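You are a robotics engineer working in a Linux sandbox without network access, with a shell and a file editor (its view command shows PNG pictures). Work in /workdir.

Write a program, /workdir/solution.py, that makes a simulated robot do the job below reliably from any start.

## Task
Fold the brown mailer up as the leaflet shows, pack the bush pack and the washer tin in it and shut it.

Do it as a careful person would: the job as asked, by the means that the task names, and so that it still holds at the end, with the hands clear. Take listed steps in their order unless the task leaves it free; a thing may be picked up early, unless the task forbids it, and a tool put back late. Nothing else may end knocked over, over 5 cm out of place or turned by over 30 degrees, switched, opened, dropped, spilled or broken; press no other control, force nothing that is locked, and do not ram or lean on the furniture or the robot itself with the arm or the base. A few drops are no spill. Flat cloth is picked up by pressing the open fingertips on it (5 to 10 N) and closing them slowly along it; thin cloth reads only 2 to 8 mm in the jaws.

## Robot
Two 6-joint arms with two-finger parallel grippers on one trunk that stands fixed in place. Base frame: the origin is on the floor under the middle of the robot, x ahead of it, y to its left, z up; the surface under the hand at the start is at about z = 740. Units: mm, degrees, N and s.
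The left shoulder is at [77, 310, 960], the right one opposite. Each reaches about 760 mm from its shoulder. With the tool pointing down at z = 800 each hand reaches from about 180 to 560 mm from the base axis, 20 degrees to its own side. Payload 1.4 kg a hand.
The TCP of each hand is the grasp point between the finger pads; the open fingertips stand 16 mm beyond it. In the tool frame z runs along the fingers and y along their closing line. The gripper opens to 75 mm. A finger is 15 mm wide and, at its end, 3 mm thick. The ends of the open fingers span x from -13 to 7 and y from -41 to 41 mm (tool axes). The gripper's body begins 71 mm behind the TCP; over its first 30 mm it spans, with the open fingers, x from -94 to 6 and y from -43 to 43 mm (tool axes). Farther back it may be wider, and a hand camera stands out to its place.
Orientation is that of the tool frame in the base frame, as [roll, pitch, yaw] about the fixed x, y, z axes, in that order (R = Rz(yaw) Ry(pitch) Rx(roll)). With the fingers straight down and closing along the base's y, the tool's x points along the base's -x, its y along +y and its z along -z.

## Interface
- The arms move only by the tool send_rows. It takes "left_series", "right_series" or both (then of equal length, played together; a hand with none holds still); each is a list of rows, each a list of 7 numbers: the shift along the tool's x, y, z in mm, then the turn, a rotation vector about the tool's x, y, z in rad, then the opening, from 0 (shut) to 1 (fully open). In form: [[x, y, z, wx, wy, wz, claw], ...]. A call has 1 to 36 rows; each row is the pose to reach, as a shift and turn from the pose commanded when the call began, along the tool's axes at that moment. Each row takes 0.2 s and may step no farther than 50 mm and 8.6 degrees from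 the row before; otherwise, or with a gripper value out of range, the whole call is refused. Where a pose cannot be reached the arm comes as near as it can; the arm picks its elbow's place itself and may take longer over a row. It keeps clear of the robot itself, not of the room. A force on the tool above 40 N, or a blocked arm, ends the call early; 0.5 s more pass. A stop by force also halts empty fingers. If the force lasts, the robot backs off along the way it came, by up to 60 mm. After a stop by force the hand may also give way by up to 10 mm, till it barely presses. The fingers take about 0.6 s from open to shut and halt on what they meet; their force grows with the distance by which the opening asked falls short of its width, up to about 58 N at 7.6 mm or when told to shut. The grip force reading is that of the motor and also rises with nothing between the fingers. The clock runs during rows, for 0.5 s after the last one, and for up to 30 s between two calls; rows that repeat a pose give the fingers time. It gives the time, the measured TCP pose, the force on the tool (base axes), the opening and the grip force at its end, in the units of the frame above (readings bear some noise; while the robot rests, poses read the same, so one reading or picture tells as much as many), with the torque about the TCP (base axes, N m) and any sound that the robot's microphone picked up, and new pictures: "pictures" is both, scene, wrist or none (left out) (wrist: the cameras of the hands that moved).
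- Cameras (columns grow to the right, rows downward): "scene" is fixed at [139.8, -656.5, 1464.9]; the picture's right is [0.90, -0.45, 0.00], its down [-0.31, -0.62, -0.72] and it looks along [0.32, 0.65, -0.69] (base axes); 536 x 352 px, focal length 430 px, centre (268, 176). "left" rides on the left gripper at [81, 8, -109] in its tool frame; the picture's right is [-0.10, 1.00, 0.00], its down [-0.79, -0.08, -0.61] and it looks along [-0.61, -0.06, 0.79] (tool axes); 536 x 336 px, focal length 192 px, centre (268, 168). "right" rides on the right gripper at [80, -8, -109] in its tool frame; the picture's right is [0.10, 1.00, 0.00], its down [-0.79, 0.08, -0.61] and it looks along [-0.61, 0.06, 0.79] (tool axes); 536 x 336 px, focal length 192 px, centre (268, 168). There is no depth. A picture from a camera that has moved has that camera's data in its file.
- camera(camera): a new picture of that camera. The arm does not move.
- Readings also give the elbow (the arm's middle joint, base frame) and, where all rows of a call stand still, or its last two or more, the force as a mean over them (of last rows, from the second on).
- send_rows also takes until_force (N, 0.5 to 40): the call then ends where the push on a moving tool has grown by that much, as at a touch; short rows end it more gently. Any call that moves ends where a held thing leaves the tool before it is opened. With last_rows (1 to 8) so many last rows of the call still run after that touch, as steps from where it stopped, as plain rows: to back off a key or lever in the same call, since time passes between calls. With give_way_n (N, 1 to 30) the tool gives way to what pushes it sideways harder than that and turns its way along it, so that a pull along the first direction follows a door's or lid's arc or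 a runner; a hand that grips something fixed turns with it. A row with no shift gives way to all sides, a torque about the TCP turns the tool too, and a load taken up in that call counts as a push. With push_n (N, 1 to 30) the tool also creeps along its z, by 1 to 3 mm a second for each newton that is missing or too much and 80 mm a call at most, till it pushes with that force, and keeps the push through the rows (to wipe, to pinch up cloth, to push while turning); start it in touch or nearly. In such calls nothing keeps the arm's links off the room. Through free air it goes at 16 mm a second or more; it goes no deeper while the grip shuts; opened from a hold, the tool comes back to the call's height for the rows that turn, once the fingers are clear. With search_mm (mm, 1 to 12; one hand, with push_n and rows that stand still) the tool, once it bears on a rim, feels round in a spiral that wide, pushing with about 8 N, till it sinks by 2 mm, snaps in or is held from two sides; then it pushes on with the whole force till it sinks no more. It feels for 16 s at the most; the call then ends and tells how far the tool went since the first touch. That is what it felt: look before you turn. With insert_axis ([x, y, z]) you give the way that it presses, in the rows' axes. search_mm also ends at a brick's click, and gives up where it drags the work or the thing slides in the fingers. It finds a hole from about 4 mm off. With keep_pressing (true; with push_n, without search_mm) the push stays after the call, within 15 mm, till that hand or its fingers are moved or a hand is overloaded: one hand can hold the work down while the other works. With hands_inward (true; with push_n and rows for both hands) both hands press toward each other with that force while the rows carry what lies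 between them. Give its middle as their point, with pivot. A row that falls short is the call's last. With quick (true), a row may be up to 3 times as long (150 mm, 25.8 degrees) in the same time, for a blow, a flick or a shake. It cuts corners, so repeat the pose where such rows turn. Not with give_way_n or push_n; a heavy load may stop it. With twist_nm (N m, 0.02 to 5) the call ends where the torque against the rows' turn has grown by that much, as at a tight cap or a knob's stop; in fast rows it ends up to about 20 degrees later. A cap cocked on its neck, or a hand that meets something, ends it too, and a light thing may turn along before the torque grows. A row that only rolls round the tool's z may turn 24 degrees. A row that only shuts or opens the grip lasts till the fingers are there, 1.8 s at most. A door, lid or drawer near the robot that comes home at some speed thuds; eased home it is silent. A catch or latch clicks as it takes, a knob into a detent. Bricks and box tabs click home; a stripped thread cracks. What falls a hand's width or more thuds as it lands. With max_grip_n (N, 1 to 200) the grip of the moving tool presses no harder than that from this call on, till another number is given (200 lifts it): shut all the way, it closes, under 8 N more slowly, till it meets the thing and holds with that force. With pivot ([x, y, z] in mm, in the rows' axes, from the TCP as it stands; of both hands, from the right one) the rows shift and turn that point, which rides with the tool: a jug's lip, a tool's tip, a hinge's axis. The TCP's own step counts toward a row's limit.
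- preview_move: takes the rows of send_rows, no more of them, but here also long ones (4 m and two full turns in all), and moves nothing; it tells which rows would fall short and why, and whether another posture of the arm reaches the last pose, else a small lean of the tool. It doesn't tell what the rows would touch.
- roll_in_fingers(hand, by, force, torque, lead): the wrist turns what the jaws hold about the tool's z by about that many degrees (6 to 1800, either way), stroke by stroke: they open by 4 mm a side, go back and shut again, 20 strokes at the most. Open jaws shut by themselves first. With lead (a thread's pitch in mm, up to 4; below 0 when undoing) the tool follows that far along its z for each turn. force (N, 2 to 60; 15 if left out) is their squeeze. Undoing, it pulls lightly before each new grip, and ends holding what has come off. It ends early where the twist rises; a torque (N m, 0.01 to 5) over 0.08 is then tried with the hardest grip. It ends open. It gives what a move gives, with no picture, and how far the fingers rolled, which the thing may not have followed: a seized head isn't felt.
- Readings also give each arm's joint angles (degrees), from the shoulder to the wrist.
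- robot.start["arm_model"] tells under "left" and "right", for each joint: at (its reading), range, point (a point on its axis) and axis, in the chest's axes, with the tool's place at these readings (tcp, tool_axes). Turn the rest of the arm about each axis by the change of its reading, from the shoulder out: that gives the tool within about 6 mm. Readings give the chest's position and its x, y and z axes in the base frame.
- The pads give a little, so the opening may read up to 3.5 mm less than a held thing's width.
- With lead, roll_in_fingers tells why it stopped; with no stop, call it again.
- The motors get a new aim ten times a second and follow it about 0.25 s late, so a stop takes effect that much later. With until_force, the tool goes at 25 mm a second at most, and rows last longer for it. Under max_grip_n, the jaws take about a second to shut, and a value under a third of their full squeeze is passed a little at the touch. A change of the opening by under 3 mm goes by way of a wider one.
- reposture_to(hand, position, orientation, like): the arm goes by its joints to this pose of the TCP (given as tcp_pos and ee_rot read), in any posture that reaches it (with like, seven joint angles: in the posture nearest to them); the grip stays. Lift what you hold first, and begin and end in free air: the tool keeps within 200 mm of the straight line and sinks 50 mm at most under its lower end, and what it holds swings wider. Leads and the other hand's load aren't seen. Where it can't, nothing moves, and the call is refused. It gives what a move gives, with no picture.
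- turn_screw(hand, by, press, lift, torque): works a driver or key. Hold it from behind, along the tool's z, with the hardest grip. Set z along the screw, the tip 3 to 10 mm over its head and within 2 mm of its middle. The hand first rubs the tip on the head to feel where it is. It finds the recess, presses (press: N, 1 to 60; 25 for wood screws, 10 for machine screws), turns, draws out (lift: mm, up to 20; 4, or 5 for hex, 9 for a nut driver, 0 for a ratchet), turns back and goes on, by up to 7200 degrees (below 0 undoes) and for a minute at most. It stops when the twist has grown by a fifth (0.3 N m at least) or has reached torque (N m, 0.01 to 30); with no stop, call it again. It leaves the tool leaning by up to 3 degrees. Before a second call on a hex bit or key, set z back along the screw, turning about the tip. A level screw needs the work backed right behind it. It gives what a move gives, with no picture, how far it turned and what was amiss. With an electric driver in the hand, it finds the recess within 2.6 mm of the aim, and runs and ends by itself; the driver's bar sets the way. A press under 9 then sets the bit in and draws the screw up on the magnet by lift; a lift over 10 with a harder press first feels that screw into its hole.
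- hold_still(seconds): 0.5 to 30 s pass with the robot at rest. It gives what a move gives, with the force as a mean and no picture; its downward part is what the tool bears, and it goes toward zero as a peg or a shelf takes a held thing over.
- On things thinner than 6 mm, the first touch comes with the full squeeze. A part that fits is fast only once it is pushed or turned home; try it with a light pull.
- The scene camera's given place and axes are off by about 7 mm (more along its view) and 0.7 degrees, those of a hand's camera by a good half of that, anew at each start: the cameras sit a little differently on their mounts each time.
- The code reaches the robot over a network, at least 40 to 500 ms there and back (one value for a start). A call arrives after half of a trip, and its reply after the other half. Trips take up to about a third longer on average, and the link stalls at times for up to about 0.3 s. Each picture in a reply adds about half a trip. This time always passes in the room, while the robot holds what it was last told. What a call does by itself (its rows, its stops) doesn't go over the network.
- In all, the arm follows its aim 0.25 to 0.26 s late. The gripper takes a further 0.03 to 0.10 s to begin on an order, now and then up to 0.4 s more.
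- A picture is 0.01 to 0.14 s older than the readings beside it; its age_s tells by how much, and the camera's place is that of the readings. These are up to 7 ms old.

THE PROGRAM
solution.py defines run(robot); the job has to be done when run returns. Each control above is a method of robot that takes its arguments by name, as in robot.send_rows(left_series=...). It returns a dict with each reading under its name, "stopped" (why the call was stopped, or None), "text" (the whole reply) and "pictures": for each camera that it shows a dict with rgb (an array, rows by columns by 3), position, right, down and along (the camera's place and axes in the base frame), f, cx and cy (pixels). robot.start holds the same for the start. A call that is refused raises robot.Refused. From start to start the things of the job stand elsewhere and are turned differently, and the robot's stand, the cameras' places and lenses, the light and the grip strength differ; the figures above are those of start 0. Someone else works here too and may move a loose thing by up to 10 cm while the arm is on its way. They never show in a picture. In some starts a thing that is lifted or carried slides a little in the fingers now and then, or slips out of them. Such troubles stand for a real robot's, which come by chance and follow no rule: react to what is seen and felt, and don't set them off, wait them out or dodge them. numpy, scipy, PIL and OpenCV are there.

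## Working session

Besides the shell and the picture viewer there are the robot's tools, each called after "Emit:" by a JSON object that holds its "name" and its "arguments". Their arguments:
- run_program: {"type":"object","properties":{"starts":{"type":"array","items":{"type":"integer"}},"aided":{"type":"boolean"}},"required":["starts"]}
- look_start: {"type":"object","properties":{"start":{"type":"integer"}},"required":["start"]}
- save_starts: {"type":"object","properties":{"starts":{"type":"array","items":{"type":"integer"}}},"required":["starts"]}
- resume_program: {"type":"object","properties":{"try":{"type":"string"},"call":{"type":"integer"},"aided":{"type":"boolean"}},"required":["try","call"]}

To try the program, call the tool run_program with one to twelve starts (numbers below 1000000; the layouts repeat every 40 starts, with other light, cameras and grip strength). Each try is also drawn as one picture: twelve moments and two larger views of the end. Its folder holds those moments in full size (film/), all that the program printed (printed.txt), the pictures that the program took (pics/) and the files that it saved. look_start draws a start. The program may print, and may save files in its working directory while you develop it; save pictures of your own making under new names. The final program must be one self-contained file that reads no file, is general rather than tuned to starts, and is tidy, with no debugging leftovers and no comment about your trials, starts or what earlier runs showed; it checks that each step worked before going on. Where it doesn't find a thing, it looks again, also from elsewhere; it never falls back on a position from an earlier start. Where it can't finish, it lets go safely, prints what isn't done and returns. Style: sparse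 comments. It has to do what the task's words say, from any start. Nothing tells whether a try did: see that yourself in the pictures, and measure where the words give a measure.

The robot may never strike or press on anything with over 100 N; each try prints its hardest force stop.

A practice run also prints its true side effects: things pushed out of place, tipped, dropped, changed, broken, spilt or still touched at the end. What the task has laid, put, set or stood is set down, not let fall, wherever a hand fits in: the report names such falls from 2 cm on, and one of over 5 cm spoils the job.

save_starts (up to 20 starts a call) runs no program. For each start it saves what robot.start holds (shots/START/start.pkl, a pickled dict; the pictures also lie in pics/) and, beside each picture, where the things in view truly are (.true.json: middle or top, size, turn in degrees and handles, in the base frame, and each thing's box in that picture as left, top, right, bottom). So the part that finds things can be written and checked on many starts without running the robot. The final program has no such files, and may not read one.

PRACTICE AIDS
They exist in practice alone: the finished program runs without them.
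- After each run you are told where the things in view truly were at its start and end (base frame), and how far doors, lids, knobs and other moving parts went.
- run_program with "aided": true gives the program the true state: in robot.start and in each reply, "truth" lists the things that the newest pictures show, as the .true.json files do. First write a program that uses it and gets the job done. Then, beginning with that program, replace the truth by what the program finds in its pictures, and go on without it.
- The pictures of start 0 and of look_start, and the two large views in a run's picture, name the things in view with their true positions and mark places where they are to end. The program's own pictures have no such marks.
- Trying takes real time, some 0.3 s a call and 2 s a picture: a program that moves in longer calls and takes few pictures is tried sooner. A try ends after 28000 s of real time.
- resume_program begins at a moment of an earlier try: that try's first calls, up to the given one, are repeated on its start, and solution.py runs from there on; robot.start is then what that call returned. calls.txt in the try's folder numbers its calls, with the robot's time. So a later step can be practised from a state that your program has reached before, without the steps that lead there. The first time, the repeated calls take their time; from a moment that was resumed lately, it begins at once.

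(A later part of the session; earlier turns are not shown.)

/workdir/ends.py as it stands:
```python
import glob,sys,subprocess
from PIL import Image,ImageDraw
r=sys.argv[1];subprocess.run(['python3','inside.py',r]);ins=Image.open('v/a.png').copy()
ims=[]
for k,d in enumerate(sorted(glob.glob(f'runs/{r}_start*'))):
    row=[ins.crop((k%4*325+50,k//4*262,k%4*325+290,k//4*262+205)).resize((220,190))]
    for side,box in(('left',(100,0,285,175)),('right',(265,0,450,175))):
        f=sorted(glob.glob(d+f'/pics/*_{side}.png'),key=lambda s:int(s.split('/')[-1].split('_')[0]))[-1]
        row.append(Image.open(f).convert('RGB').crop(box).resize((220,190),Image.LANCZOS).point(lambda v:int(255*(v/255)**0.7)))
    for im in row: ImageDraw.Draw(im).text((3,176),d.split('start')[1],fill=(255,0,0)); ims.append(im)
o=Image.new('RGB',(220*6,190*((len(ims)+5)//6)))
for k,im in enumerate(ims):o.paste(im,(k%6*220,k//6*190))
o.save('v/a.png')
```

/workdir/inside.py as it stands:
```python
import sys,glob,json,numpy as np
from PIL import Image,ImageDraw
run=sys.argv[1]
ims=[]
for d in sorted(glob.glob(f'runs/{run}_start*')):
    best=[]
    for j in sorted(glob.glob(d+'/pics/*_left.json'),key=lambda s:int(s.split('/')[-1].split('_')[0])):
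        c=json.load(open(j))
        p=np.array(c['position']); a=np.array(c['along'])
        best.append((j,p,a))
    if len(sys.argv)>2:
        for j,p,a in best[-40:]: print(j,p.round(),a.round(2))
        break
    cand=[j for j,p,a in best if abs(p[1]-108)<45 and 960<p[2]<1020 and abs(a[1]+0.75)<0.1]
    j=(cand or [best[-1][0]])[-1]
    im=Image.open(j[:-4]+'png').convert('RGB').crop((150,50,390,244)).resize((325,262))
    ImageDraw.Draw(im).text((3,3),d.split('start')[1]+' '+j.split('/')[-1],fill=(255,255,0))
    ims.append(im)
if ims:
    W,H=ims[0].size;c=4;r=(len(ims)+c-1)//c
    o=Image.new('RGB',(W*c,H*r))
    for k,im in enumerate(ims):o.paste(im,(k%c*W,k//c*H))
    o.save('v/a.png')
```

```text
truly, parts that move: brown mailer left inner wall turns from 90 (shut) to 0 (open) degrees: 0 at the start, 0 to 117.9 on the way, 104 at the end; brown mailer left wall top turns from 90 (shut) to 0 (open) degrees: 0 at the start, -0.7 to 98.8 on the way, 75.1 at the end; brown mailer left outer wall turns from 90 (shut) to 0 (open) degrees: -0 at the start, -0.4 to 90.4 on the way, 89.8 at the end; brown mailer left front ear turns from 90 (shut) to 0 (open) degrees: -0 at the start, -25.5 to 161.3 on the way, 89.5 at the end; brown mailer left back ear turns from 90 (shut) to 0 (open) degrees: 0 at the start, -27.8 to 156.6 on the way, 89.5 at the end; brown mailer front wall turns from 90 (shut) to 0 (open) degrees: 0 at the start, 0 to 147.3 on the way, 90.1 at the end; brown mailer left lid wing turns from 90 (shut) to 0 (open) degrees: 0 at the start, 0 to 156.4 on the way, 92.6 at the end; brown mailer back wall turns from 90 (shut) to 0 (open) degrees: -0 at the start, -0 to 148.2 on the way, 90.3 at the end
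The mailer is folded, packed and shut.

start 474: the program ran to its end; ended at 1161 s after 602 calls; force stops 0; side effects: none; picture: runs/091_start474/film.png
truly, at the start (base frame, mm): brown mailer middle [500.0, -83.0, 741.0], turned -125.0 degrees; bush pack middle [564.0, 276.0, 750.0], turned -171.0 degrees; brown mailer inside top [503.0, -85.0, 743.0], turned -125.0 degrees; washer tin middle [495.0, -358.0, 749.0], turned 36.0 degrees; brown mailer left front ear middle [492.0, 55.0, 741.0], turned to -0.0 degrees (shut 90.0, open 0.0); brown mailer front wall middle [429.0, -33.0, 741.0], turned to 0.0 degrees (shut 90.0, open 0.0); brown mailer right front ear middle [367.0, -123.0, 741.0], turned to -0.0 degrees (shut 90.0, open 0.0); brown mailer left outer wall middle [569.0, 16.0, 741.0], turned to -0.0 degrees (shut 90.0, open 0.0); sealing sleeve middle [473.0, 360.0, 749.0], turned -90.0 degrees; brown mailer left wall top middle [590.0, 46.0, 741.0], turned to 0.0 degrees (shut 90.0, open 0.0); brown mailer left inner wall middle [610.0, 75.0, 741.0], turned to 0.0 degrees (shut 90.0, open 0.0); brown mailer right inner wall middle [389.0, -240.0, 741.0], turned to 0.0 degrees (shut 90.0, open 0.0); brown mailer right outer wall middle [430.0, -182.0, 741.0], turned to -0.0 degrees (shut 90.0, open 0.0); test nipple middle [542.0, 380.0, 766.0], turned -90.0 degrees; sealing sleeve middle [469.0, 420.0, 749.0], turned -90.0 degrees; brown mailer right wall top middle [409.0, -211.0, 741.0], turned to 0.0 degrees (shut 90.0, open 0.0)
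truly, at the end (base frame, mm): sealing sleeve middle [473.0, 360.0, 749.0], turned -90.0 degrees; brown mailer left wall top middle [384.0, 80.0, 807.0], turned to 80.2 degrees (shut 90.0, open 0.0); brown mailer right wall top middle [382.0, -90.0, 807.0], turned to 80.2 degrees (shut 90.0, open 0.0); sealing sleeve middle [469.0, 420.0, 749.0], turned -90.0 degrees; brown mailer left outer wall middle [384.0, 83.0, 774.0], turned to 89.7 degrees (shut 90.0, open 0.0); brown mailer right outer wall middle [382.0, -94.0, 774.0], turned to 89.7 degrees (shut 90.0, open 0.0); test nipple middle [542.0, 380.0, 766.0], turned -90.0 degrees; brown mailer left inner wall middle [384.0, 76.0, 776.0], turned to 99.1 degrees (shut 90.0, open 0.0); brown mailer right inner wall middle [382.0, -86.0, 776.0], turned to 99.1 degrees (shut 90.0, open 0.0); blanking slide middle [541.0, 465.0, 799.0], turned -90.0 degrees; sealing sleeve middle [473.0, 480.0, 749.0], turned -90.0 degrees; test nipple middle [590.0, 380.0, 766.0], turned -90.0 degrees; nipple holder middle [590.0, 380.0, 750.0], turned -90.0 degrees; blanking slide middle [589.0, 465.0, 799.0], turned -90.0 degrees; brown mailer lid middle [383.0, -5.0, 804.0], turned to 91.3 degrees (shut 90.0, open 0.0); brown mailer front wall middle [328.0, -4.0, 774.0], turned to 89.2 degrees (shut 90.0, open 0.0)
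truly, parts that move: brown mailer left front ear turns from 90 (shut) to 0 (open) degrees: -0 at the start, -21.4 to 162 on the way, 89.5 at the end; brown mailer front wall turns from 90 (shut) to 0 (open) degrees: 0 at the start, -9.3 to 145.8 on the way, 89.2 at the end; brown mailer right front ear turns from 90 (shut) to 0 (open) degrees: -0 at the start, -21.4 to 162 on the way, 89.5 at the end; brown mailer left outer wall turns from 90 (shut) to 0 (open) degrees: -0 at the start, -0.4 to 90.4 on the way, 89.7 at the end; brown mailer left wall top turns from 90 (shut) to 0 (open) degrees: 0 at the start, -0.6 to 98.9 on the way, 80.2 at the end; brown mailer left inner wall turns from 90 (shut) to 0 (open) degrees: 0 at the start, -0.1 to 109.3 on the way, 99.1 at the end; brown mailer right inner wall turns from 90 (shut) to 0 (open) degrees: 0 at the start, 0 to 111.1 on the way, 99.1 at the end; brown mailer right outer wall turns from 90 (shut) to 0 (open) degrees: -0 at the start, -0 to 90.4 on the way, 89.7 at the end
The mailer is folded, packed and shut.

start 452: the program ran to its end; ended at 1194 s after 552 calls; force stops 0; side effects: none; picture: runs/091_start452/film.png
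truly, at the start (base frame, mm): brown mailer middle [484.0, -98.0, 741.0], turned -114.0 degrees; bush pack middle [589.0, 304.0, 750.0], turned 168.0 degrees; brown mailer inside top [487.0, -99.0, 743.0], turned -114.0 degrees; washer tin middle [511.0, -383.0, 749.0], turned 114.0 degrees; brown mailer left front ear middle [451.0, 37.0, 741.0], turned to -0.0 degrees (shut 90.0, open 0.0); brown mailer front wall middle [405.0, -62.0, 741.0], turned to 0.0 degrees (shut 90.0, open 0.0); brown mailer left outer wall middle [533.0, 13.0, 741.0], turned to -0.0 degrees (shut 90.0, open 0.0); brown mailer left wall top middle [548.0, 45.0, 741.0], turned to 0.0 degrees (shut 90.0, open 0.0); brown mailer left inner wall middle [562.0, 78.0, 741.0], turned to 0.0 degrees (shut 90.0, open 0.0); brown mailer right front ear middle [361.0, -162.0, 741.0], turned to -0.0 degrees (shut 90.0, open 0.0); brown mailer right inner wall middle [405.0, -273.0, 741.0], turned to 0.0 degrees (shut 90.0, open 0.0); sealing sleeve middle [423.0, 410.0, 749.0], turned -90.0 degrees; brown mailer right wall top middle [419.0, -241.0, 741.0], turned to 0.0 degrees (shut 90.0, open 0.0); brown mailer left back ear middle [606.0, -33.0, 741.0], turned to 0.0 degrees (shut 90.0, open 0.0); brown mailer right outer wall middle [434.0, -208.0, 741.0], turned to -0.0 degrees (shut 90.0, open 0.0); brown mailer back wall middle [563.0, -133.0, 741.0], turned to -0.0 degrees (shut 90.0, open 0.0)
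truly, at the end (base frame, mm): sealing sleeve middle [423.0, 410.0, 749.0], turned -90.0 degrees; brown mailer left wall top middle [359.0, 93.0, 807.0], turned to 82.8 degrees (shut 90.0, open 0.0); brown mailer right wall top middle [361.0, -77.0, 807.0], turned to 81.5 degrees (shut 90.0, open 0.0); sealing sleeve middle [419.0, 470.0, 749.0], turned -90.0 degrees; test nipple middle [492.0, 430.0, 766.0], turned -90.0 degrees; brown mailer left outer wall middle [359.0, 97.0, 774.0], turned to 89.6 degrees (shut 90.0, open 0.0); brown mailer right outer wall middle [361.0, -80.0, 774.0], turned to 89.6 degrees (shut 90.0, open 0.0); brown mailer left inner wall middle [359.0, 89.0, 775.0], turned to 96.5 degrees (shut 90.0, open 0.0); brown mailer right inner wall middle [361.0, -73.0, 776.0], turned to 97.8 degrees (shut 90.0, open 0.0); blanking slide middle [491.0, 515.0, 799.0], turned -90.0 degrees; test nipple middle [540.0, 430.0, 766.0], turned -90.0 degrees; sealing sleeve middle [423.0, 530.0, 749.0], turned -90.0 degrees; nipple holder middle [540.0, 430.0, 750.0], turned -90.0 degrees; blanking slide middle [539.0, 515.0, 799.0], turned -90.0 degrees; brown mailer lid middle [361.0, 8.0, 804.0], turned to 91.9 degrees (shut 90.0, open 0.0); test nipple middle [588.0, 430.0, 766.0], turned -90.0 degrees
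truly, parts that move: brown mailer left front ear turns from 90 (shut) to 0 (open) degrees: -0 at the start, -10.3 to 161.6 on the way, 89.5 at the end; brown mailer front wall turns from 90 (shut) to 0 (open) degrees: 0 at the start, 0 to 141.4 on the way, 89.8 at the end; brown mailer left outer wall turns from 90 (shut) to 0 (open) degrees: -0 at the start, -0.3 to 90.5 on the way, 89.6 at the end; brown mailer left wall top turns from 90 (shut) to 0 (open) degrees: 0 at the start, -0.7 to 97.9 on the way, 82.8 at the end; brown mailer left inner wall turns from 90 (shut) to 0 (open) degrees: 0 at the start, 0 to 120.5 on the way, 96.5 at the end; brown mailer right front ear turns from 90 (shut) to 0 (open) degrees: -0 at the start, -10.3 to 161.7 on the way, 89.6 at the end; brown mailer right inner wall turns from 90 (shut) to 0 (open) degrees: 0 at the start, 0 to 120.4 on the way, 97.8 at the end; brown mailer right wall top turns from 90 (shut) to 0 (open) degrees: 0 at the start, 0 to 98.3 on the way, 81.5 at the end
The mailer is folded, packed and shut.

start 458: the program ran to its end; ended at 1031 s after 584 calls; force stops 1, the hardest at 40 N; side effects: none; picture: runs/091_start458/film.png
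truly, at the start (base frame, mm): brown mailer middle [284.0, 3.0, 741.0], turned -84.0 degrees; bush pack middle [451.0, 213.0, 750.0], turned -164.0 degrees; brown mailer inside top [288.0, 3.0, 743.0], turned -84.0 degrees; washer tin middle [397.0, -256.0, 749.0], turned -67.0 degrees; blanking slide middle [391.0, 615.0, 799.0], turned -90.0 degrees; test nipple middle [392.0, 530.0, 766.0], turned -90.0 degrees; sealing sleeve middle [323.0, 510.0, 749.0], turned -90.0 degrees; sealing sleeve middle [319.0, 570.0, 749.0], turned -90.0 degrees; blanking slide middle [439.0, 615.0, 799.0], turned -90.0 degrees; test nipple middle [440.0, 530.0, 766.0], turned -90.0 degrees; sealing sleeve middle [323.0, 630.0, 749.0], turned -90.0 degrees; nipple holder middle [440.0, 530.0, 750.0], turned -90.0 degrees; blanking slide middle [487.0, 615.0, 799.0], turned -90.0 degrees; test nipple middle [488.0, 530.0, 766.0], turned -90.0 degrees; slide holder middle [440.0, 615.0, 755.0], turned -90.0 degrees; brown mailer right outer wall middle [297.0, -118.0, 741.0], turned to -0.0 degrees (shut 90.0, open 0.0)
truly, at the end (base frame, mm): brown mailer left wall top middle [344.0, 81.0, 807.0], turned to 79.7 degrees (shut 90.0, open 0.0); brown mailer right wall top middle [338.0, -89.0, 807.0], turned to 79.9 degrees (shut 90.0, open 0.0); brown mailer left outer wall middle [344.0, 85.0, 774.0], turned to 89.7 degrees (shut 90.0, open 0.0); brown mailer right outer wall middle [338.0, -92.0, 774.0], turned to 89.7 degrees (shut 90.0, open 0.0); brown mailer left inner wall middle [344.0, 78.0, 776.0], turned to 99.6 degrees (shut 90.0, open 0.0); brown mailer right inner wall middle [339.0, -85.0, 776.0], turned to 99.4 degrees (shut 90.0, open 0.0); brown mailer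 right lid wing middle [341.0, -80.0, 780.0], turned to 92.3 degrees (shut 90.0, open 0.0); sealing sleeve middle [323.0, 510.0, 749.0], turned -90.0 degrees; test nipple middle [392.0, 530.0, 766.0], turned -90.0 degrees; test nipple middle [440.0, 530.0, 766.0], turned -90.0 degrees; nipple holder middle [440.0, 530.0, 750.0], turned -90.0 degrees; brown mailer lid middle [343.0, -4.0, 804.0], turned to 92.3 degrees (shut 90.0, open 0.0); test nipple middle [488.0, 530.0, 766.0], turned -90.0 degrees; sealing sleeve middle [319.0, 570.0, 749.0], turned -90.0 degrees; brown mailer front wall middle [287.0, -2.0, 774.0], turned to 90.3 degrees (shut 90.0, open 0.0); blanking slide middle [391.0, 615.0, 799.0], turned -90.0 degrees
truly, parts that move: brown mailer right outer wall turns from 90 (shut) to 0 (open) degrees: -0 at the start, -0 to 90.4 on the way, 89.7 at the end; brown mailer right wall top turns from 90 (shut) to 0 (open) degrees: 0 at the start, 0 to 99.1 on the way, 79.9 at the end; brown mailer right back ear turns from 90 (shut) to 0 (open) degrees: 0 at the start, -29.7 to 152.9 on the way, 89.5 at the end; brown mailer right inner wall turns from 90 (shut) to 0 (open) degrees: 0 at the start, 0 to 114.5 on the way, 99.4 at the end; brown mailer left inner wall turns from 90 (shut) to 0 (open) degrees: 0 at the start, 0 to 114.3 on the way, 99.6 at the end; brown mailer right front ear turns from 90 (shut) to 0 (open) degrees: -0 at the start, -26.3 to 161.7 on the way, 89.5 at the end; brown mailer left wall top turns from 90 (shut) to 0 (open) degrees: 0 at the start, -0.6 to 99 on the way, 79.7 at the end; brown mailer back wall turns from 90 (shut) to 0 (open) degrees: -0 at the start, -0 to 148.7 on the way, 90.2 at the end
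While trying to lift the front wall: stopped in row 1 (right hand): the force on the tool passed its limit at 40 N (the readings are from after the stop); the commanded pose is now the measured one
The mailer is folded, packed and shut.

start 459: the program ran to its end; ended at 898 s after 490 calls; force stops 0; side effects: none; picture: runs/091_start459/film.png
truly, at the start (base frame, mm): brown mailer middle [364.0, 47.0, 741.0], turned -93.0 degrees; bush pack middle [583.0, 243.0, 750.0], turned -69.0 degrees; brown mailer inside top [368.0, 47.0, 743.0], turned -93.0 degrees; washer tin middle [488.0, -148.0, 749.0], turned -103.0 degrees; sealing sleeve middle [369.0, 570.0, 749.0], turned -90.0 degrees; blanking slide middle [441.0, 615.0, 799.0], turned -90.0 degrees; sealing sleeve middle [373.0, 510.0, 749.0], turned -90.0 degrees; sealing sleeve middle [373.0, 630.0, 749.0], turned -90.0 degrees; test nipple middle [442.0, 530.0, 766.0], turned -90.0 degrees; blanking slide middle [489.0, 615.0, 799.0], turned -90.0 degrees; test nipple middle [490.0, 530.0, 766.0], turned -90.0 degrees; nipple holder middle [490.0, 530.0, 750.0], turned -90.0 degrees; slide holder middle [490.0, 615.0, 755.0], turned -90.0 degrees; blanking slide middle [537.0, 615.0, 799.0], turned -90.0 degrees; test nipple middle [538.0, 530.0, 766.0], turned -90.0 degrees; clamp bar middle [330.0, 860.0, 746.0], turned -90.0 degrees
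truly, at the end (base frame, mm): brown mailer right wall top middle [341.0, -89.0, 807.0], turned to 79.8 degrees (shut 90.0, open 0.0); brown mailer left wall top middle [348.0, 81.0, 807.0], turned to 80.0 degrees (shut 90.0, open 0.0); brown mailer right outer wall middle [340.0, -93.0, 774.0], turned to 89.7 degrees (shut 90.0, open 0.0); brown mailer right inner wall middle [341.0, -85.0, 776.0], turned to 99.4 degrees (shut 90.0, open 0.0); brown mailer left outer wall middle [348.0, 84.0, 774.0], turned to 89.7 degrees (shut 90.0, open 0.0); brown mailer left inner wall middle [347.0, 77.0, 776.0], turned to 99.3 degrees (shut 90.0, open 0.0); sealing sleeve middle [373.0, 510.0, 749.0], turned -90.0 degrees; test nipple middle [442.0, 530.0, 766.0], turned -90.0 degrees; brown mailer lid middle [344.0, -4.0, 804.0], turned to 91.3 degrees (shut 90.0, open 0.0); test nipple middle [490.0, 530.0, 766.0], turned -90.0 degrees; sealing sleeve middle [369.0, 570.0, 749.0], turned -90.0 degrees; nipple holder middle [490.0, 530.0, 750.0], turned -90.0 degrees; brown mailer front wall middle [290.0, -2.0, 774.0], turned to 89.2 degrees (shut 90.0, open 0.0); blanking slide middle [441.0, 615.0, 799.0], turned -90.0 degrees; test nipple middle [538.0, 530.0, 766.0], turned -90.0 degrees; blanking slide middle [489.0, 615.0, 799.0], turned -90.0 degrees
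truly, parts that move: brown mailer left inner wall turns from 90 (shut) to 0 (open) degrees: 0 at the start, 0 to 112.3 on the way, 99.3 at the end; brown mailer left wall top turns from 90 (shut) to 0 (open) degrees: 0 at the start, -0.5 to 99 on the way, 80 at the end; brown mailer left outer wall turns from 90 (shut) to 0 (open) degrees: -0 at the start, -0.4 to 90.4 on the way, 89.7 at the end; brown mailer left front ear turns from 90 (shut) to 0 (open) degrees: -0 at the start, -27.2 to 161.6 on the way, 89.5 at the end; brown mailer left back ear turns from 90 (shut) to 0 (open) degrees: 0 at the start, -36.9 to 156 on the way, 89.5 at the end; brown mailer front wall turns from 90 (shut) to 0 (open) degrees: 0 at the start, 0 to 147.8 on the way, 89.2 at the end; brown mailer left lid wing turns from 90 (shut) to 0 (open) degrees: 0 at the start, 0 to 158.3 on the way, 93.6 at the end; brown mailer right inner wall turns from 90 (shut) to 0 (open) degrees: 0 at the start, 0 to 113.5 on the way, 99.4 at the end
The mailer is folded, packed and shut.

start 461: the program ran to its end; ended at 1281 s after 602 calls; force stops 0; side effects: none; picture: runs/091_start461/film.png
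truly, at the start (base frame, mm): brown mailer middle [431.0, 77.0, 741.0], turned -27.0 degrees; bush pack middle [391.0, 364.0, 750.0], turned 27.0 degrees; brown mailer inside top [432.0, 81.0, 743.0], turned -27.0 degrees; washer tin middle [426.0, -265.0, 749.0], turned 108.0 degrees; brown mailer left back ear middle [372.0, 202.0, 741.0], turned to 0.0 degrees (shut 90.0, open 0.0); brown mailer left wall top middle [291.0, 148.0, 741.0], turned to -0.0 degrees (shut 90.0, open 0.0); brown mailer left outer wall middle [323.0, 132.0, 741.0], turned to -0.0 degrees (shut 90.0, open 0.0); brown mailer left inner wall middle [259.0, 164.0, 741.0], turned to -0.0 degrees (shut 90.0, open 0.0); brown mailer left lid wing middle [418.0, 276.0, 741.0], turned to 0.0 degrees (shut 90.0, open 0.0); brown mailer left front ear middle [295.0, 50.0, 741.0], turned to -0.0 degrees (shut 90.0, open 0.0); brown mailer front wall middle [392.0, 0.0, 741.0], turned to 0.0 degrees (shut 90.0, open 0.0); brown mailer back wall middle [470.0, 154.0, 741.0], turned to -0.0 degrees (shut 90.0, open 0.0); brown mailer lid middle [508.0, 230.0, 741.0], turned to -0.0 degrees (shut 90.0, open 0.0); brown mailer right front ear middle [489.0, -48.0, 741.0], turned to -0.0 degrees (shut 90.0, open 0.0); brown mailer tuck flap middle [544.0, 303.0, 741.0], turned to -0.0 degrees (shut 90.0, open 0.0); sealing sleeve middle [423.0, 460.0, 749.0], turned -90.0 degrees
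truly, at the end (base frame, mm): brown mailer right wall top middle [348.0, -76.0, 807.0], turned to 82.2 degrees (shut 90.0, open 0.0); brown mailer left wall top middle [347.0, 94.0, 807.0], turned to 82.3 degrees (shut 90.0, open 0.0); sealing sleeve middle [423.0, 460.0, 749.0], turned -90.0 degrees; brown mailer right outer wall middle [348.0, -80.0, 774.0], turned to 89.6 degrees (shut 90.0, open 0.0); brown mailer right inner wall middle [348.0, -73.0, 775.0], turned to 97.1 degrees (shut 90.0, open 0.0); brown mailer left outer wall middle [347.0, 97.0, 774.0], turned to 89.6 degrees (shut 90.0, open 0.0); brown mailer left inner wall middle [347.0, 90.0, 775.0], turned to 97.0 degrees (shut 90.0, open 0.0); test nipple middle [492.0, 480.0, 766.0], turned -90.0 degrees; sealing sleeve middle [419.0, 520.0, 749.0], turned -90.0 degrees; brown mailer lid middle [348.0, 9.0, 804.0], turned to 92.1 degrees (shut 90.0, open 0.0); test nipple middle [540.0, 480.0, 766.0], turned -90.0 degrees; blanking slide middle [491.0, 565.0, 799.0], turned -90.0 degrees; nipple holder middle [540.0, 480.0, 750.0], turned -90.0 degrees; sealing sleeve middle [423.0, 580.0, 749.0], turned -90.0 degrees; brown mailer front wall middle [293.0, 8.0, 774.0], turned to 90.0 degrees (shut 90.0, open 0.0); blanking slide middle [539.0, 565.0, 799.0], turned -90.0 degrees
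truly, parts that move: brown mailer left back ear turns from 90 (shut) to 0 (open) degrees: 0 at the start, -26.5 to 152.2 on the way, 89.5 at the end; brown mailer left wall top turns from 90 (shut) to 0 (open) degrees: -0 at the start, -0.5 to 97.9 on the way, 82.3 at the end; brown mailer left outer wall turns from 90 (shut) to 0 (open) degrees: -0 at the start, -0.4 to 90.4 on the way, 89.6 at the end; brown mailer left inner wall turns from 90 (shut) to 0 (open) degrees: -0 at the start, -0 to 121.1 on the way, 97 at the end; brown mailer left lid wing turns from 90 (shut) to 0 (open) degrees: 0 at the start, 0 to 158.8 on the way, 93.6 at the end; brown mailer left front ear turns from 90 (shut) to 0 (open) degrees: -0 at the start, -18 to 161.4 on the way, 89.5 at the end; brown mailer front wall turns from 90 (shut) to 0 (open) degrees: 0 at the start, 0 to 144.5 on the way, 90 at the end; brown mailer back wall turns from 90 (shut) to 0 (open) degrees: -0 at the start, -0 to 147.3 on the way, 90.5 at the end
While trying to pack the washer tin: the washer tin is not where it was
The mailer is folded, packed and shut.

start 468: the program ran to its end; ended at 1061 s after 562 calls; force stops 0; side effects: none; picture: runs/091_start468/film.png
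truly, at the start (base frame, mm): brown mailer middle [506.0, -272.0, 741.0], turned 146.0 degrees; bush pack middle [582.0, 96.0, 750.0], turned 75.0 degrees; brown mailer inside top [504.0, -276.0, 743.0], turned 146.0 degrees; washer tin middle [596.0, -527.0, 749.0], turned 148.0 degrees; brown mailer right lid wing middle [327.0, -359.0, 741.0], turned to 0.0 degrees (shut 90.0, open 0.0); brown mailer right back ear middle [368.0, -283.0, 741.0], turned to 0.0 degrees (shut 90.0, open 0.0); sealing sleeve middle [423.0, 360.0, 749.0], turned -90.0 degrees; sealing sleeve middle [419.0, 420.0, 749.0], turned -90.0 degrees; brown mailer lid middle [411.0, -415.0, 741.0], turned to -0.0 degrees (shut 90.0, open 0.0); sealing sleeve middle [423.0, 480.0, 749.0], turned -90.0 degrees; test nipple middle [492.0, 380.0, 766.0], turned -90.0 degrees; brown mailer right wall top middle [375.0, -185.0, 741.0], turned to 0.0 degrees (shut 90.0, open 0.0); brown mailer right outer wall middle [405.0, -205.0, 741.0], turned to -0.0 degrees (shut 90.0, open 0.0); brown mailer back wall middle [458.0, -344.0, 741.0], turned to -0.0 degrees (shut 90.0, open 0.0); brown mailer right inner wall middle [346.0, -166.0, 741.0], turned to 0.0 degrees (shut 90.0, open 0.0); brown mailer tuck flap middle [366.0, -482.0, 741.0], turned to -0.0 degrees (shut 90.0, open 0.0)
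truly, at the end (base frame, mm): sealing sleeve middle [423.0, 360.0, 749.0], turned -90.0 degrees; sealing sleeve middle [419.0, 420.0, 749.0], turned -90.0 degrees; test nipple middle [492.0, 380.0, 766.0], turned -90.0 degrees; brown mailer right wall top middle [357.0, -88.0, 807.0], turned to 79.6 degrees (shut 90.0, open 0.0); brown mailer left wall top middle [360.0, 83.0, 807.0], turned to 79.9 degrees (shut 90.0, open 0.0); blanking slide middle [491.0, 465.0, 799.0], turned -90.0 degrees; brown mailer left outer wall middle [361.0, 86.0, 774.0], turned to 89.7 degrees (shut 90.0, open 0.0); brown mailer right outer wall middle [357.0, -91.0, 774.0], turned to 89.7 degrees (shut 90.0, open 0.0); sealing sleeve middle [423.0, 480.0, 749.0], turned -90.0 degrees; brown mailer right inner wall middle [357.0, -84.0, 776.0], turned to 99.7 degrees (shut 90.0, open 0.0); brown mailer left inner wall middle [360.0, 79.0, 776.0], turned to 99.4 degrees (shut 90.0, open 0.0); test nipple middle [540.0, 380.0, 766.0], turned -90.0 degrees; nipple holder middle [540.0, 380.0, 750.0], turned -90.0 degrees; blanking slide middle [539.0, 465.0, 799.0], turned -90.0 degrees; test nipple middle [588.0, 380.0, 766.0], turned -90.0 degrees; slide holder middle [540.0, 465.0, 755.0], turned -90.0 degrees
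truly, parts that move: brown mailer right lid wing turns from 90 (shut) to 0 (open) degrees: 0 at the start, -0.1 to 158.7 on the way, 93.9 at the end; brown mailer right back ear turns from 90 (shut) to 0 (open) degrees: 0 at the start, -23 to 151.5 on the way, 89.5 at the end; brown mailer lid turns from 90 (shut) to 0 (open) degrees: -0 at the start, -3.8 to 91.4 on the way, 91.3 at the end; brown mailer right wall top turns from 90 (shut) to 0 (open) degrees: 0 at the start, 0 to 96.1 on the way, 79.6 at the end; brown mailer right outer wall turns from 90 (shut) to 0 (open) degrees: -0 at the start, -0 to 90.4 on the way, 89.7 at the end; brown mailer back wall turns from 90 (shut) to 0 (open) degrees: -0 at the start, -0 to 146.1 on the way, 91.2 at the end; brown mailer right inner wall turns from 90 (shut) to 0 (open) degrees: 0 at the start, 0 to 114.6 on the way, 99.7 at the end; brown mailer tuck flap turns from 90 (shut) to 0 (open) degrees: -0 at the start, -0 to 120.2 on the way, 88.3 at the end
The mailer is folded, packed and shut.

start 470: the program ran to its end; ended at 1370 s after 668 calls; force stops 0; side effects: none; picture: runs/091_start470/film.png
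truly, at the start (base frame, mm): brown mailer middle [318.0, 77.0, 741.0], turned -113.0 degrees; bush pack middle [378.0, 347.0, 750.0], turned -16.0 degrees; brown mailer inside top [322.0, 76.0, 743.0], turned -113.0 degrees; washer tin middle [341.0, -208.0, 749.0], turned 66.0 degrees; brown mailer left front ear middle [282.0, 211.0, 741.0], turned to -0.0 degrees (shut 90.0, open 0.0); brown mailer left wall top middle [379.0, 222.0, 741.0], turned to 0.0 degrees (shut 90.0, open 0.0); brown mailer left inner wall middle [393.0, 254.0, 741.0], turned to 0.0 degrees (shut 90.0, open 0.0); brown mailer left outer wall middle [365.0, 189.0, 741.0], turned to -0.0 degrees (shut 90.0, open 0.0); brown mailer front wall middle [239.0, 111.0, 741.0], turned to 0.0 degrees (shut 90.0, open 0.0); brown mailer right wall top middle [257.0, -67.0, 741.0], turned to 0.0 degrees (shut 90.0, open 0.0); brown mailer left back ear middle [439.0, 144.0, 741.0], turned to 0.0 degrees (shut 90.0, open 0.0); brown mailer right inner wall middle [243.0, -100.0, 741.0], turned to 0.0 degrees (shut 90.0, open 0.0); brown mailer right outer wall middle [271.0, -34.0, 741.0], turned to -0.0 degrees (shut 90.0, open 0.0); brown mailer right back ear middle [354.0, -56.0, 741.0], turned to 0.0 degrees (shut 90.0, open 0.0); brown mailer right front ear middle [197.0, 10.0, 741.0], turned to -0.0 degrees (shut 90.0, open 0.0); brown mailer back wall middle [398.0, 43.0, 741.0], turned to -0.0 degrees (shut 90.0, open 0.0)
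truly, at the end (base frame, mm): brown mailer right wall top middle [363.0, -78.0, 807.0], turned to 82.0 degrees (shut 90.0, open 0.0); brown mailer left wall top middle [364.0, 92.0, 807.0], turned to 83.9 degrees (shut 90.0, open 0.0); brown mailer right outer wall middle [363.0, -81.0, 774.0], turned to 89.6 degrees (shut 90.0, open 0.0); brown mailer left outer wall middle [364.0, 96.0, 774.0], turned to 89.6 degrees (shut 90.0, open 0.0); brown mailer right inner wall middle [363.0, -74.0, 775.0], turned to 97.3 degrees (shut 90.0, open 0.0); brown mailer left inner wall middle [364.0, 88.0, 775.0], turned to 95.4 degrees (shut 90.0, open 0.0); test nipple middle [392.0, 580.0, 766.0], turned -90.0 degrees; brown mailer lid middle [364.0, 7.0, 804.0], turned to 91.2 degrees (shut 90.0, open 0.0); test nipple middle [440.0, 580.0, 766.0], turned -90.0 degrees; brown mailer front wall middle [309.0, 7.0, 774.0], turned to 89.3 degrees (shut 90.0, open 0.0); nipple holder middle [440.0, 580.0, 750.0], turned -90.0 degrees; test nipple middle [488.0, 580.0, 766.0], turned -90.0 degrees; blanking slide middle [439.0, 665.0, 799.0], turned -90.0 degrees; blanking slide middle [487.0, 665.0, 799.0], turned -90.0 degrees; slide holder middle [440.0, 665.0, 755.0], turned -90.0 degrees
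truly, parts that move: brown mailer left front ear turns from 90 (shut) to 0 (open) degrees: -0 at the start, -9.2 to 161.3 on the way, 89.5 at the end; brown mailer left wall top turns from 90 (shut) to 0 (open) degrees: 0 at the start, -0.8 to 98.8 on the way, 83.9 at the end; brown mailer left inner wall turns from 90 (shut) to 0 (open) degrees: 0 at the start, 0 to 121.1 on the way, 95.4 at the end; brown mailer left outer wall turns from 90 (shut) to 0 (open) degrees: -0 at the start, -0.4 to 90.4 on the way, 89.6 at the end; brown mailer front wall turns from 90 (shut) to 0 (open) degrees: 0 at the start, 0 to 140.9 on the way, 89.3 at the end; brown mailer right wall top turns from 90 (shut) to 0 (open) degrees: 0 at the start, 0 to 98.9 on the way, 82 at the end; brown mailer left back ear turns from 90 (shut) to 0 (open) degrees: 0 at the start, -32.6 to 151.9 on the way, 89.5 at the end; brown mailer right inner wall turns from 90 (shut) to 0 (open) degrees: 0 at the start, 0 to 120.5 on the way, 97.3 at the end
While trying to pack the bush pack: stopped in row 6 (left hand): the held thing left the tool; the commanded pose is now the measured one
The mailer is folded, packed and shut.

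start 475: the program ran to its end; ended at 990 s after 526 calls; force stops 0; side effects: none; picture: runs/091_start475/film.png
truly, at the start (base frame, mm): brown mailer middle [355.0, -35.0, 741.0], turned -109.0 degrees; bush pack middle [398.0, 272.0, 750.0], turned 45.0 degrees; brown mailer inside top [359.0, -36.0, 743.0], turned -109.0 degrees; washer tin middle [367.0, -345.0, 749.0], turned -25.0 degrees; brown mailer left front ear middle [311.0, 96.0, 741.0], turned to -0.0 degrees (shut 90.0, open 0.0); brown mailer left outer wall middle [395.0, 80.0, 741.0], turned to -0.0 degrees (shut 90.0, open 0.0); brown mailer left wall top middle [407.0, 113.0, 741.0], turned to 0.0 degrees (shut 90.0, open 0.0); brown mailer right outer wall middle [315.0, -149.0, 741.0], turned to -0.0 degrees (shut 90.0, open 0.0); brown mailer left inner wall middle [419.0, 147.0, 741.0], turned to 0.0 degrees (shut 90.0, open 0.0); brown mailer right wall top middle [304.0, -183.0, 741.0], turned to 0.0 degrees (shut 90.0, open 0.0); brown mailer front wall middle [274.0, -6.0, 741.0], turned to 0.0 degrees (shut 90.0, open 0.0); brown mailer right front ear middle [239.0, -109.0, 741.0], turned to -0.0 degrees (shut 90.0, open 0.0); brown mailer right inner wall middle [292.0, -216.0, 741.0], turned to 0.0 degrees (shut 90.0, open 0.0); brown mailer right back ear middle [400.0, -166.0, 741.0], turned to 0.0 degrees (shut 90.0, open 0.0); brown mailer left back ear middle [471.0, 40.0, 741.0], turned to 0.0 degrees (shut 90.0, open 0.0); brown mailer back wall middle [437.0, -63.0, 741.0], turned to -0.0 degrees (shut 90.0, open 0.0)
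truly, at the end (base frame, mm): sealing sleeve middle [323.0, 460.0, 749.0], turned -90.0 degrees; brown mailer right wall top middle [358.0, -77.0, 807.0], turned to 79.9 degrees (shut 90.0, open 0.0); test nipple middle [392.0, 480.0, 766.0], turned -90.0 degrees; brown mailer left wall top middle [356.0, 94.0, 807.0], turned to 79.7 degrees (shut 90.0, open 0.0); test nipple middle [440.0, 480.0, 766.0], turned -90.0 degrees; brown mailer right outer wall middle [358.0, -80.0, 774.0], turned to 89.7 degrees (shut 90.0, open 0.0); brown mailer left outer wall middle [356.0, 97.0, 774.0], turned to 89.7 degrees (shut 90.0, open 0.0); brown mailer right inner wall middle [358.0, -73.0, 776.0], turned to 99.4 degrees (shut 90.0, open 0.0); brown mailer left inner wall middle [356.0, 90.0, 776.0], turned to 99.5 degrees (shut 90.0, open 0.0); sealing sleeve middle [319.0, 520.0, 749.0], turned -90.0 degrees; nipple holder middle [440.0, 480.0, 750.0], turned -90.0 degrees; blanking slide middle [391.0, 565.0, 799.0], turned -90.0 degrees; test nipple middle [488.0, 480.0, 766.0], turned -90.0 degrees; blanking slide middle [439.0, 565.0, 799.0], turned -90.0 degrees; brown mailer lid middle [358.0, 9.0, 804.0], turned to 91.9 degrees (shut 90.0, open 0.0); blanking slide middle [487.0, 565.0, 799.0], turned -90.0 degrees
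truly, parts that move: brown mailer left front ear turns from 90 (shut) to 0 (open) degrees: -0 at the start, -28.7 to 161.6 on the way, 89.5 at the end; brown mailer left outer wall turns from 90 (shut) to 0 (open) degrees: -0 at the start, -0.3 to 90.4 on the way, 89.7 at the end; brown mailer left wall top turns from 90 (shut) to 0 (open) degrees: 0 at the start, -0.6 to 99.1 on the way, 79.7 at the end; brown mailer right outer wall turns from 90 (shut) to 0 (open) degrees: -0 at the start, -0 to 90.4 on the way, 89.7 at the end; brown mailer left inner wall turns from 90 (shut) to 0 (open) degrees: 0 at the start, 0 to 114 on the way, 99.5 at the end; brown mailer right wall top turns from 90 (shut) to 0 (open) degrees: 0 at the start, 0 to 98.7 on the way, 79.9 at the end; brown mailer front wall turns from 90 (shut) to 0 (open) degrees: 0 at the start, 0 to 148.8 on the way, 89.8 at the end; brown mailer right front ear turns from 90 (shut) to 0 (open) degrees: -0 at the start, -28.7 to 161.8 on the way, 89.5 at the end
The mailer is folded, packed and shut.

start 477: the program ran to its end; ended at 923 s after 505 calls; force stops 0; side effects: none; picture: runs/091_start477/film.png
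truly, at the start (base frame, mm): brown mailer middle [458.0, 37.0, 741.0], turned -107.0 degrees; bush pack middle [557.0, 354.0, 750.0], turned 61.0 degrees; brown mailer inside top [462.0, 36.0, 743.0], turned -107.0 degrees; washer tin middle [543.0, -224.0, 749.0], turned 77.0 degrees; sealing sleeve middle [469.0, 520.0, 749.0], turned -90.0 degrees; sealing sleeve middle [473.0, 460.0, 749.0], turned -90.0 degrees; sealing sleeve middle [473.0, 580.0, 749.0], turned -90.0 degrees; blanking slide middle [541.0, 565.0, 799.0], turned -90.0 degrees; test nipple middle [542.0, 480.0, 766.0], turned -90.0 degrees; brown mailer right inner wall middle [402.0, -147.0, 741.0], turned to 0.0 degrees (shut 90.0, open 0.0); blanking slide middle [589.0, 565.0, 799.0], turned -90.0 degrees; brown mailer right wall top middle [412.0, -113.0, 741.0], turned to 0.0 degrees (shut 90.0, open 0.0); test nipple middle [590.0, 480.0, 766.0], turned -90.0 degrees; nipple holder middle [590.0, 480.0, 750.0], turned -90.0 degrees; slide holder middle [590.0, 565.0, 755.0], turned -90.0 degrees; brown mailer right outer wall middle [423.0, -79.0, 741.0], turned to -0.0 degrees (shut 90.0, open 0.0)
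truly, at the end (base frame, mm): brown mailer left wall top middle [394.0, 103.0, 807.0], turned to 79.6 degrees (shut 90.0, open 0.0); brown mailer right wall top middle [400.0, -68.0, 807.0], turned to 79.7 degrees (shut 90.0, open 0.0); brown mailer left outer wall middle [394.0, 106.0, 774.0], turned to 89.7 degrees (shut 90.0, open 0.0); brown mailer left inner wall middle [394.0, 99.0, 776.0], turned to 99.7 degrees (shut 90.0, open 0.0); brown mailer right outer wall middle [401.0, -71.0, 774.0], turned to 89.7 degrees (shut 90.0, open 0.0); sealing sleeve middle [473.0, 460.0, 749.0], turned -90.0 degrees; brown mailer right inner wall middle [400.0, -64.0, 776.0], turned to 99.5 degrees (shut 90.0, open 0.0); sealing sleeve middle [469.0, 520.0, 749.0], turned -90.0 degrees; test nipple middle [542.0, 480.0, 766.0], turned -90.0 degrees; brown mailer lid middle [398.0, 18.0, 804.0], turned to 92.0 degrees (shut 90.0, open 0.0); brown mailer front wall middle [343.0, 15.0, 774.0], turned to 89.9 degrees (shut 90.0, open 0.0); blanking slide middle [541.0, 565.0, 799.0], turned -90.0 degrees; sealing sleeve middle [473.0, 580.0, 749.0], turned -90.0 degrees; test nipple middle [590.0, 480.0, 766.0], turned -90.0 degrees; nipple holder middle [590.0, 480.0, 750.0], turned -90.0 degrees; blanking slide middle [589.0, 565.0, 799.0], turned -90.0 degrees
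truly, parts that move: brown mailer right inner wall turns from 90 (shut) to 0 (open) degrees: 0 at the start, 0 to 113.7 on the way, 99.5 at the end; brown mailer right wall top turns from 90 (shut) to 0 (open) degrees: 0 at the start, 0 to 99.1 on the way, 79.7 at the end; brown mailer right outer wall turns from 90 (shut) to 0 (open) degrees: -0 at the start, -0 to 90.4 on the way, 89.7 at the end; brown mailer left front ear turns from 90 (shut) to 0 (open) degrees: -0 at the start, -27.2 to 161.6 on the way, 89.5 at the end; brown mailer left inner wall turns from 90 (shut) to 0 (open) degrees: 0 at the start, 0 to 116.5 on the way, 99.7 at the end; brown mailer left wall top turns from 90 (shut) to 0 (open) degrees: 0 at the start, -0.6 to 99.1 on the way, 79.6 at the end; brown mailer left outer wall turns from 90 (shut) to 0 (open) degrees: -0 at the start, -0.2 to 90.4 on the way, 89.7 at the end; brown mailer front wall turns from 90 (shut) to 0 (open) degrees: 0 at the start, 0 to 147.9 on the way, 89.9 at the end
The mailer is folded, packed and shut.
```

```bash
cd /workdir && python3 ends.py 091
```

```text
(no output)
```

View /workdir/v/a.png

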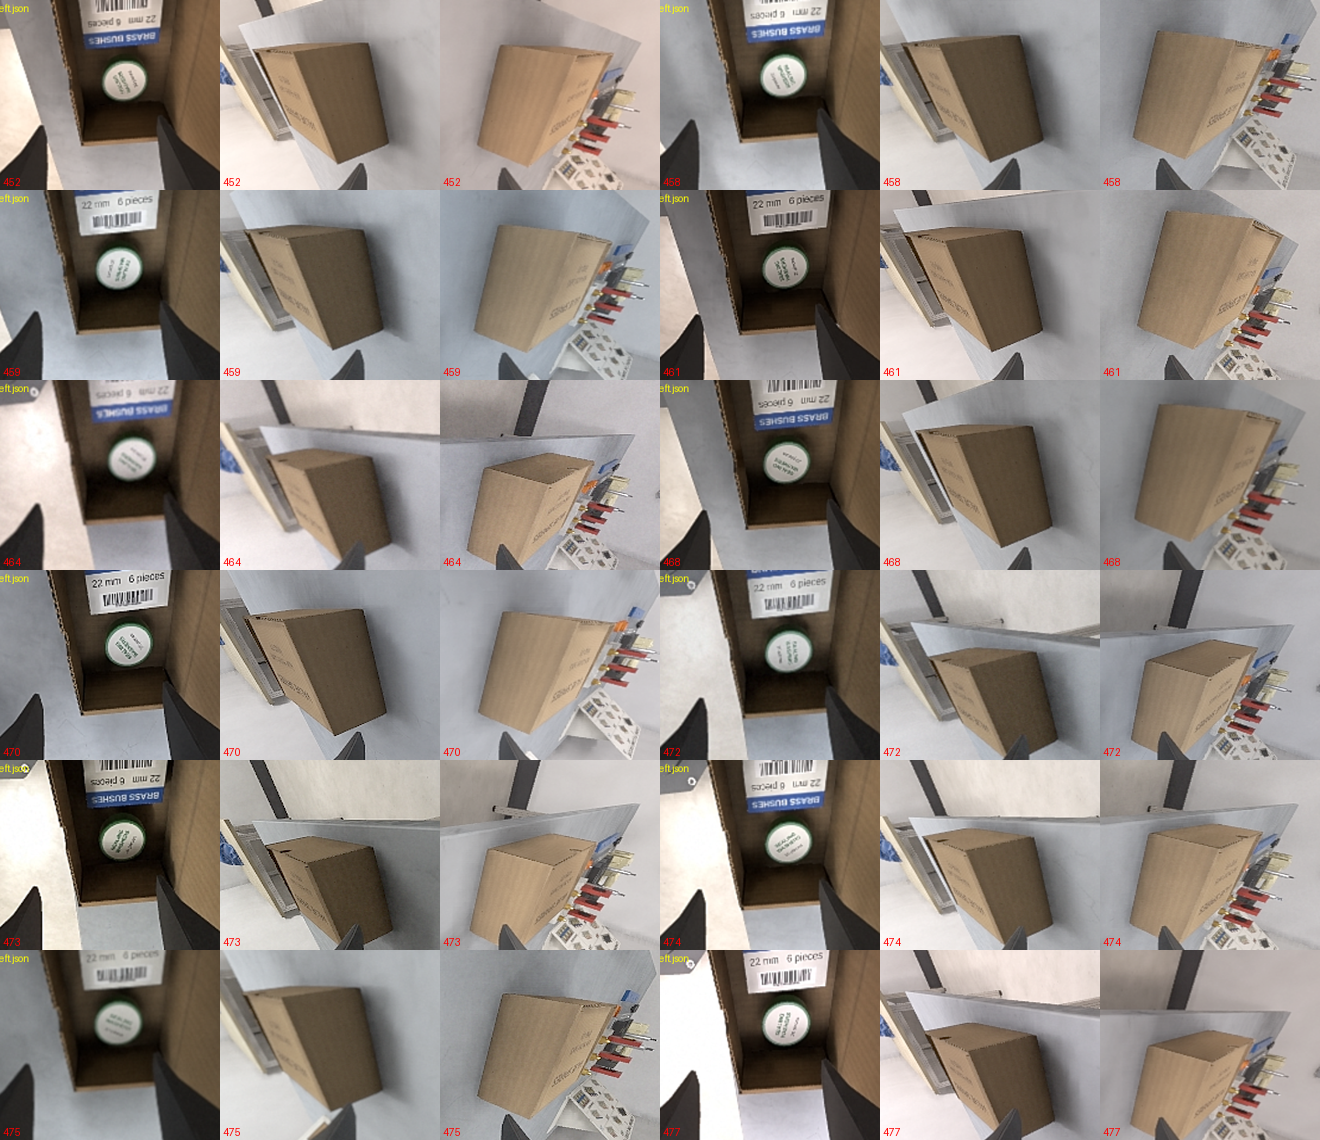

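```bash
cd /workdir && cmp solution.py solution_v9.py && echo same_as_v9; for d in runs/091_start*; do cmp -s solution.py $d/solution.py && echo "same $d" || echo "DIFF $d"; done; python3 -m py_compile solution.py && echo compiles; wc -l solution.py; grep -nE "open\(|imwrite|np\.save|np\.load|pickle|truth" solution.py; grep -nE "^(import|from) " solution.py
```

```text
same_as_v9
same runs/091_start452
same runs/091_start458
same runs/091_start459
same runs/091_start461
same runs/091_start464
same runs/091_start468
same runs/091_start470
same runs/091_start472
same runs/091_start473
same runs/091_start474
same runs/091_start475
same runs/091_start477
compiles
1604 solution.py
1:import re
2:from contextlib import suppress
3:from itertools import product
5:import cv2
6:import numpy as np
7:from scipy import ndimage
8:from scipy.spatial import KDTree
9:from scipy.spatial.transform import Rotation
```

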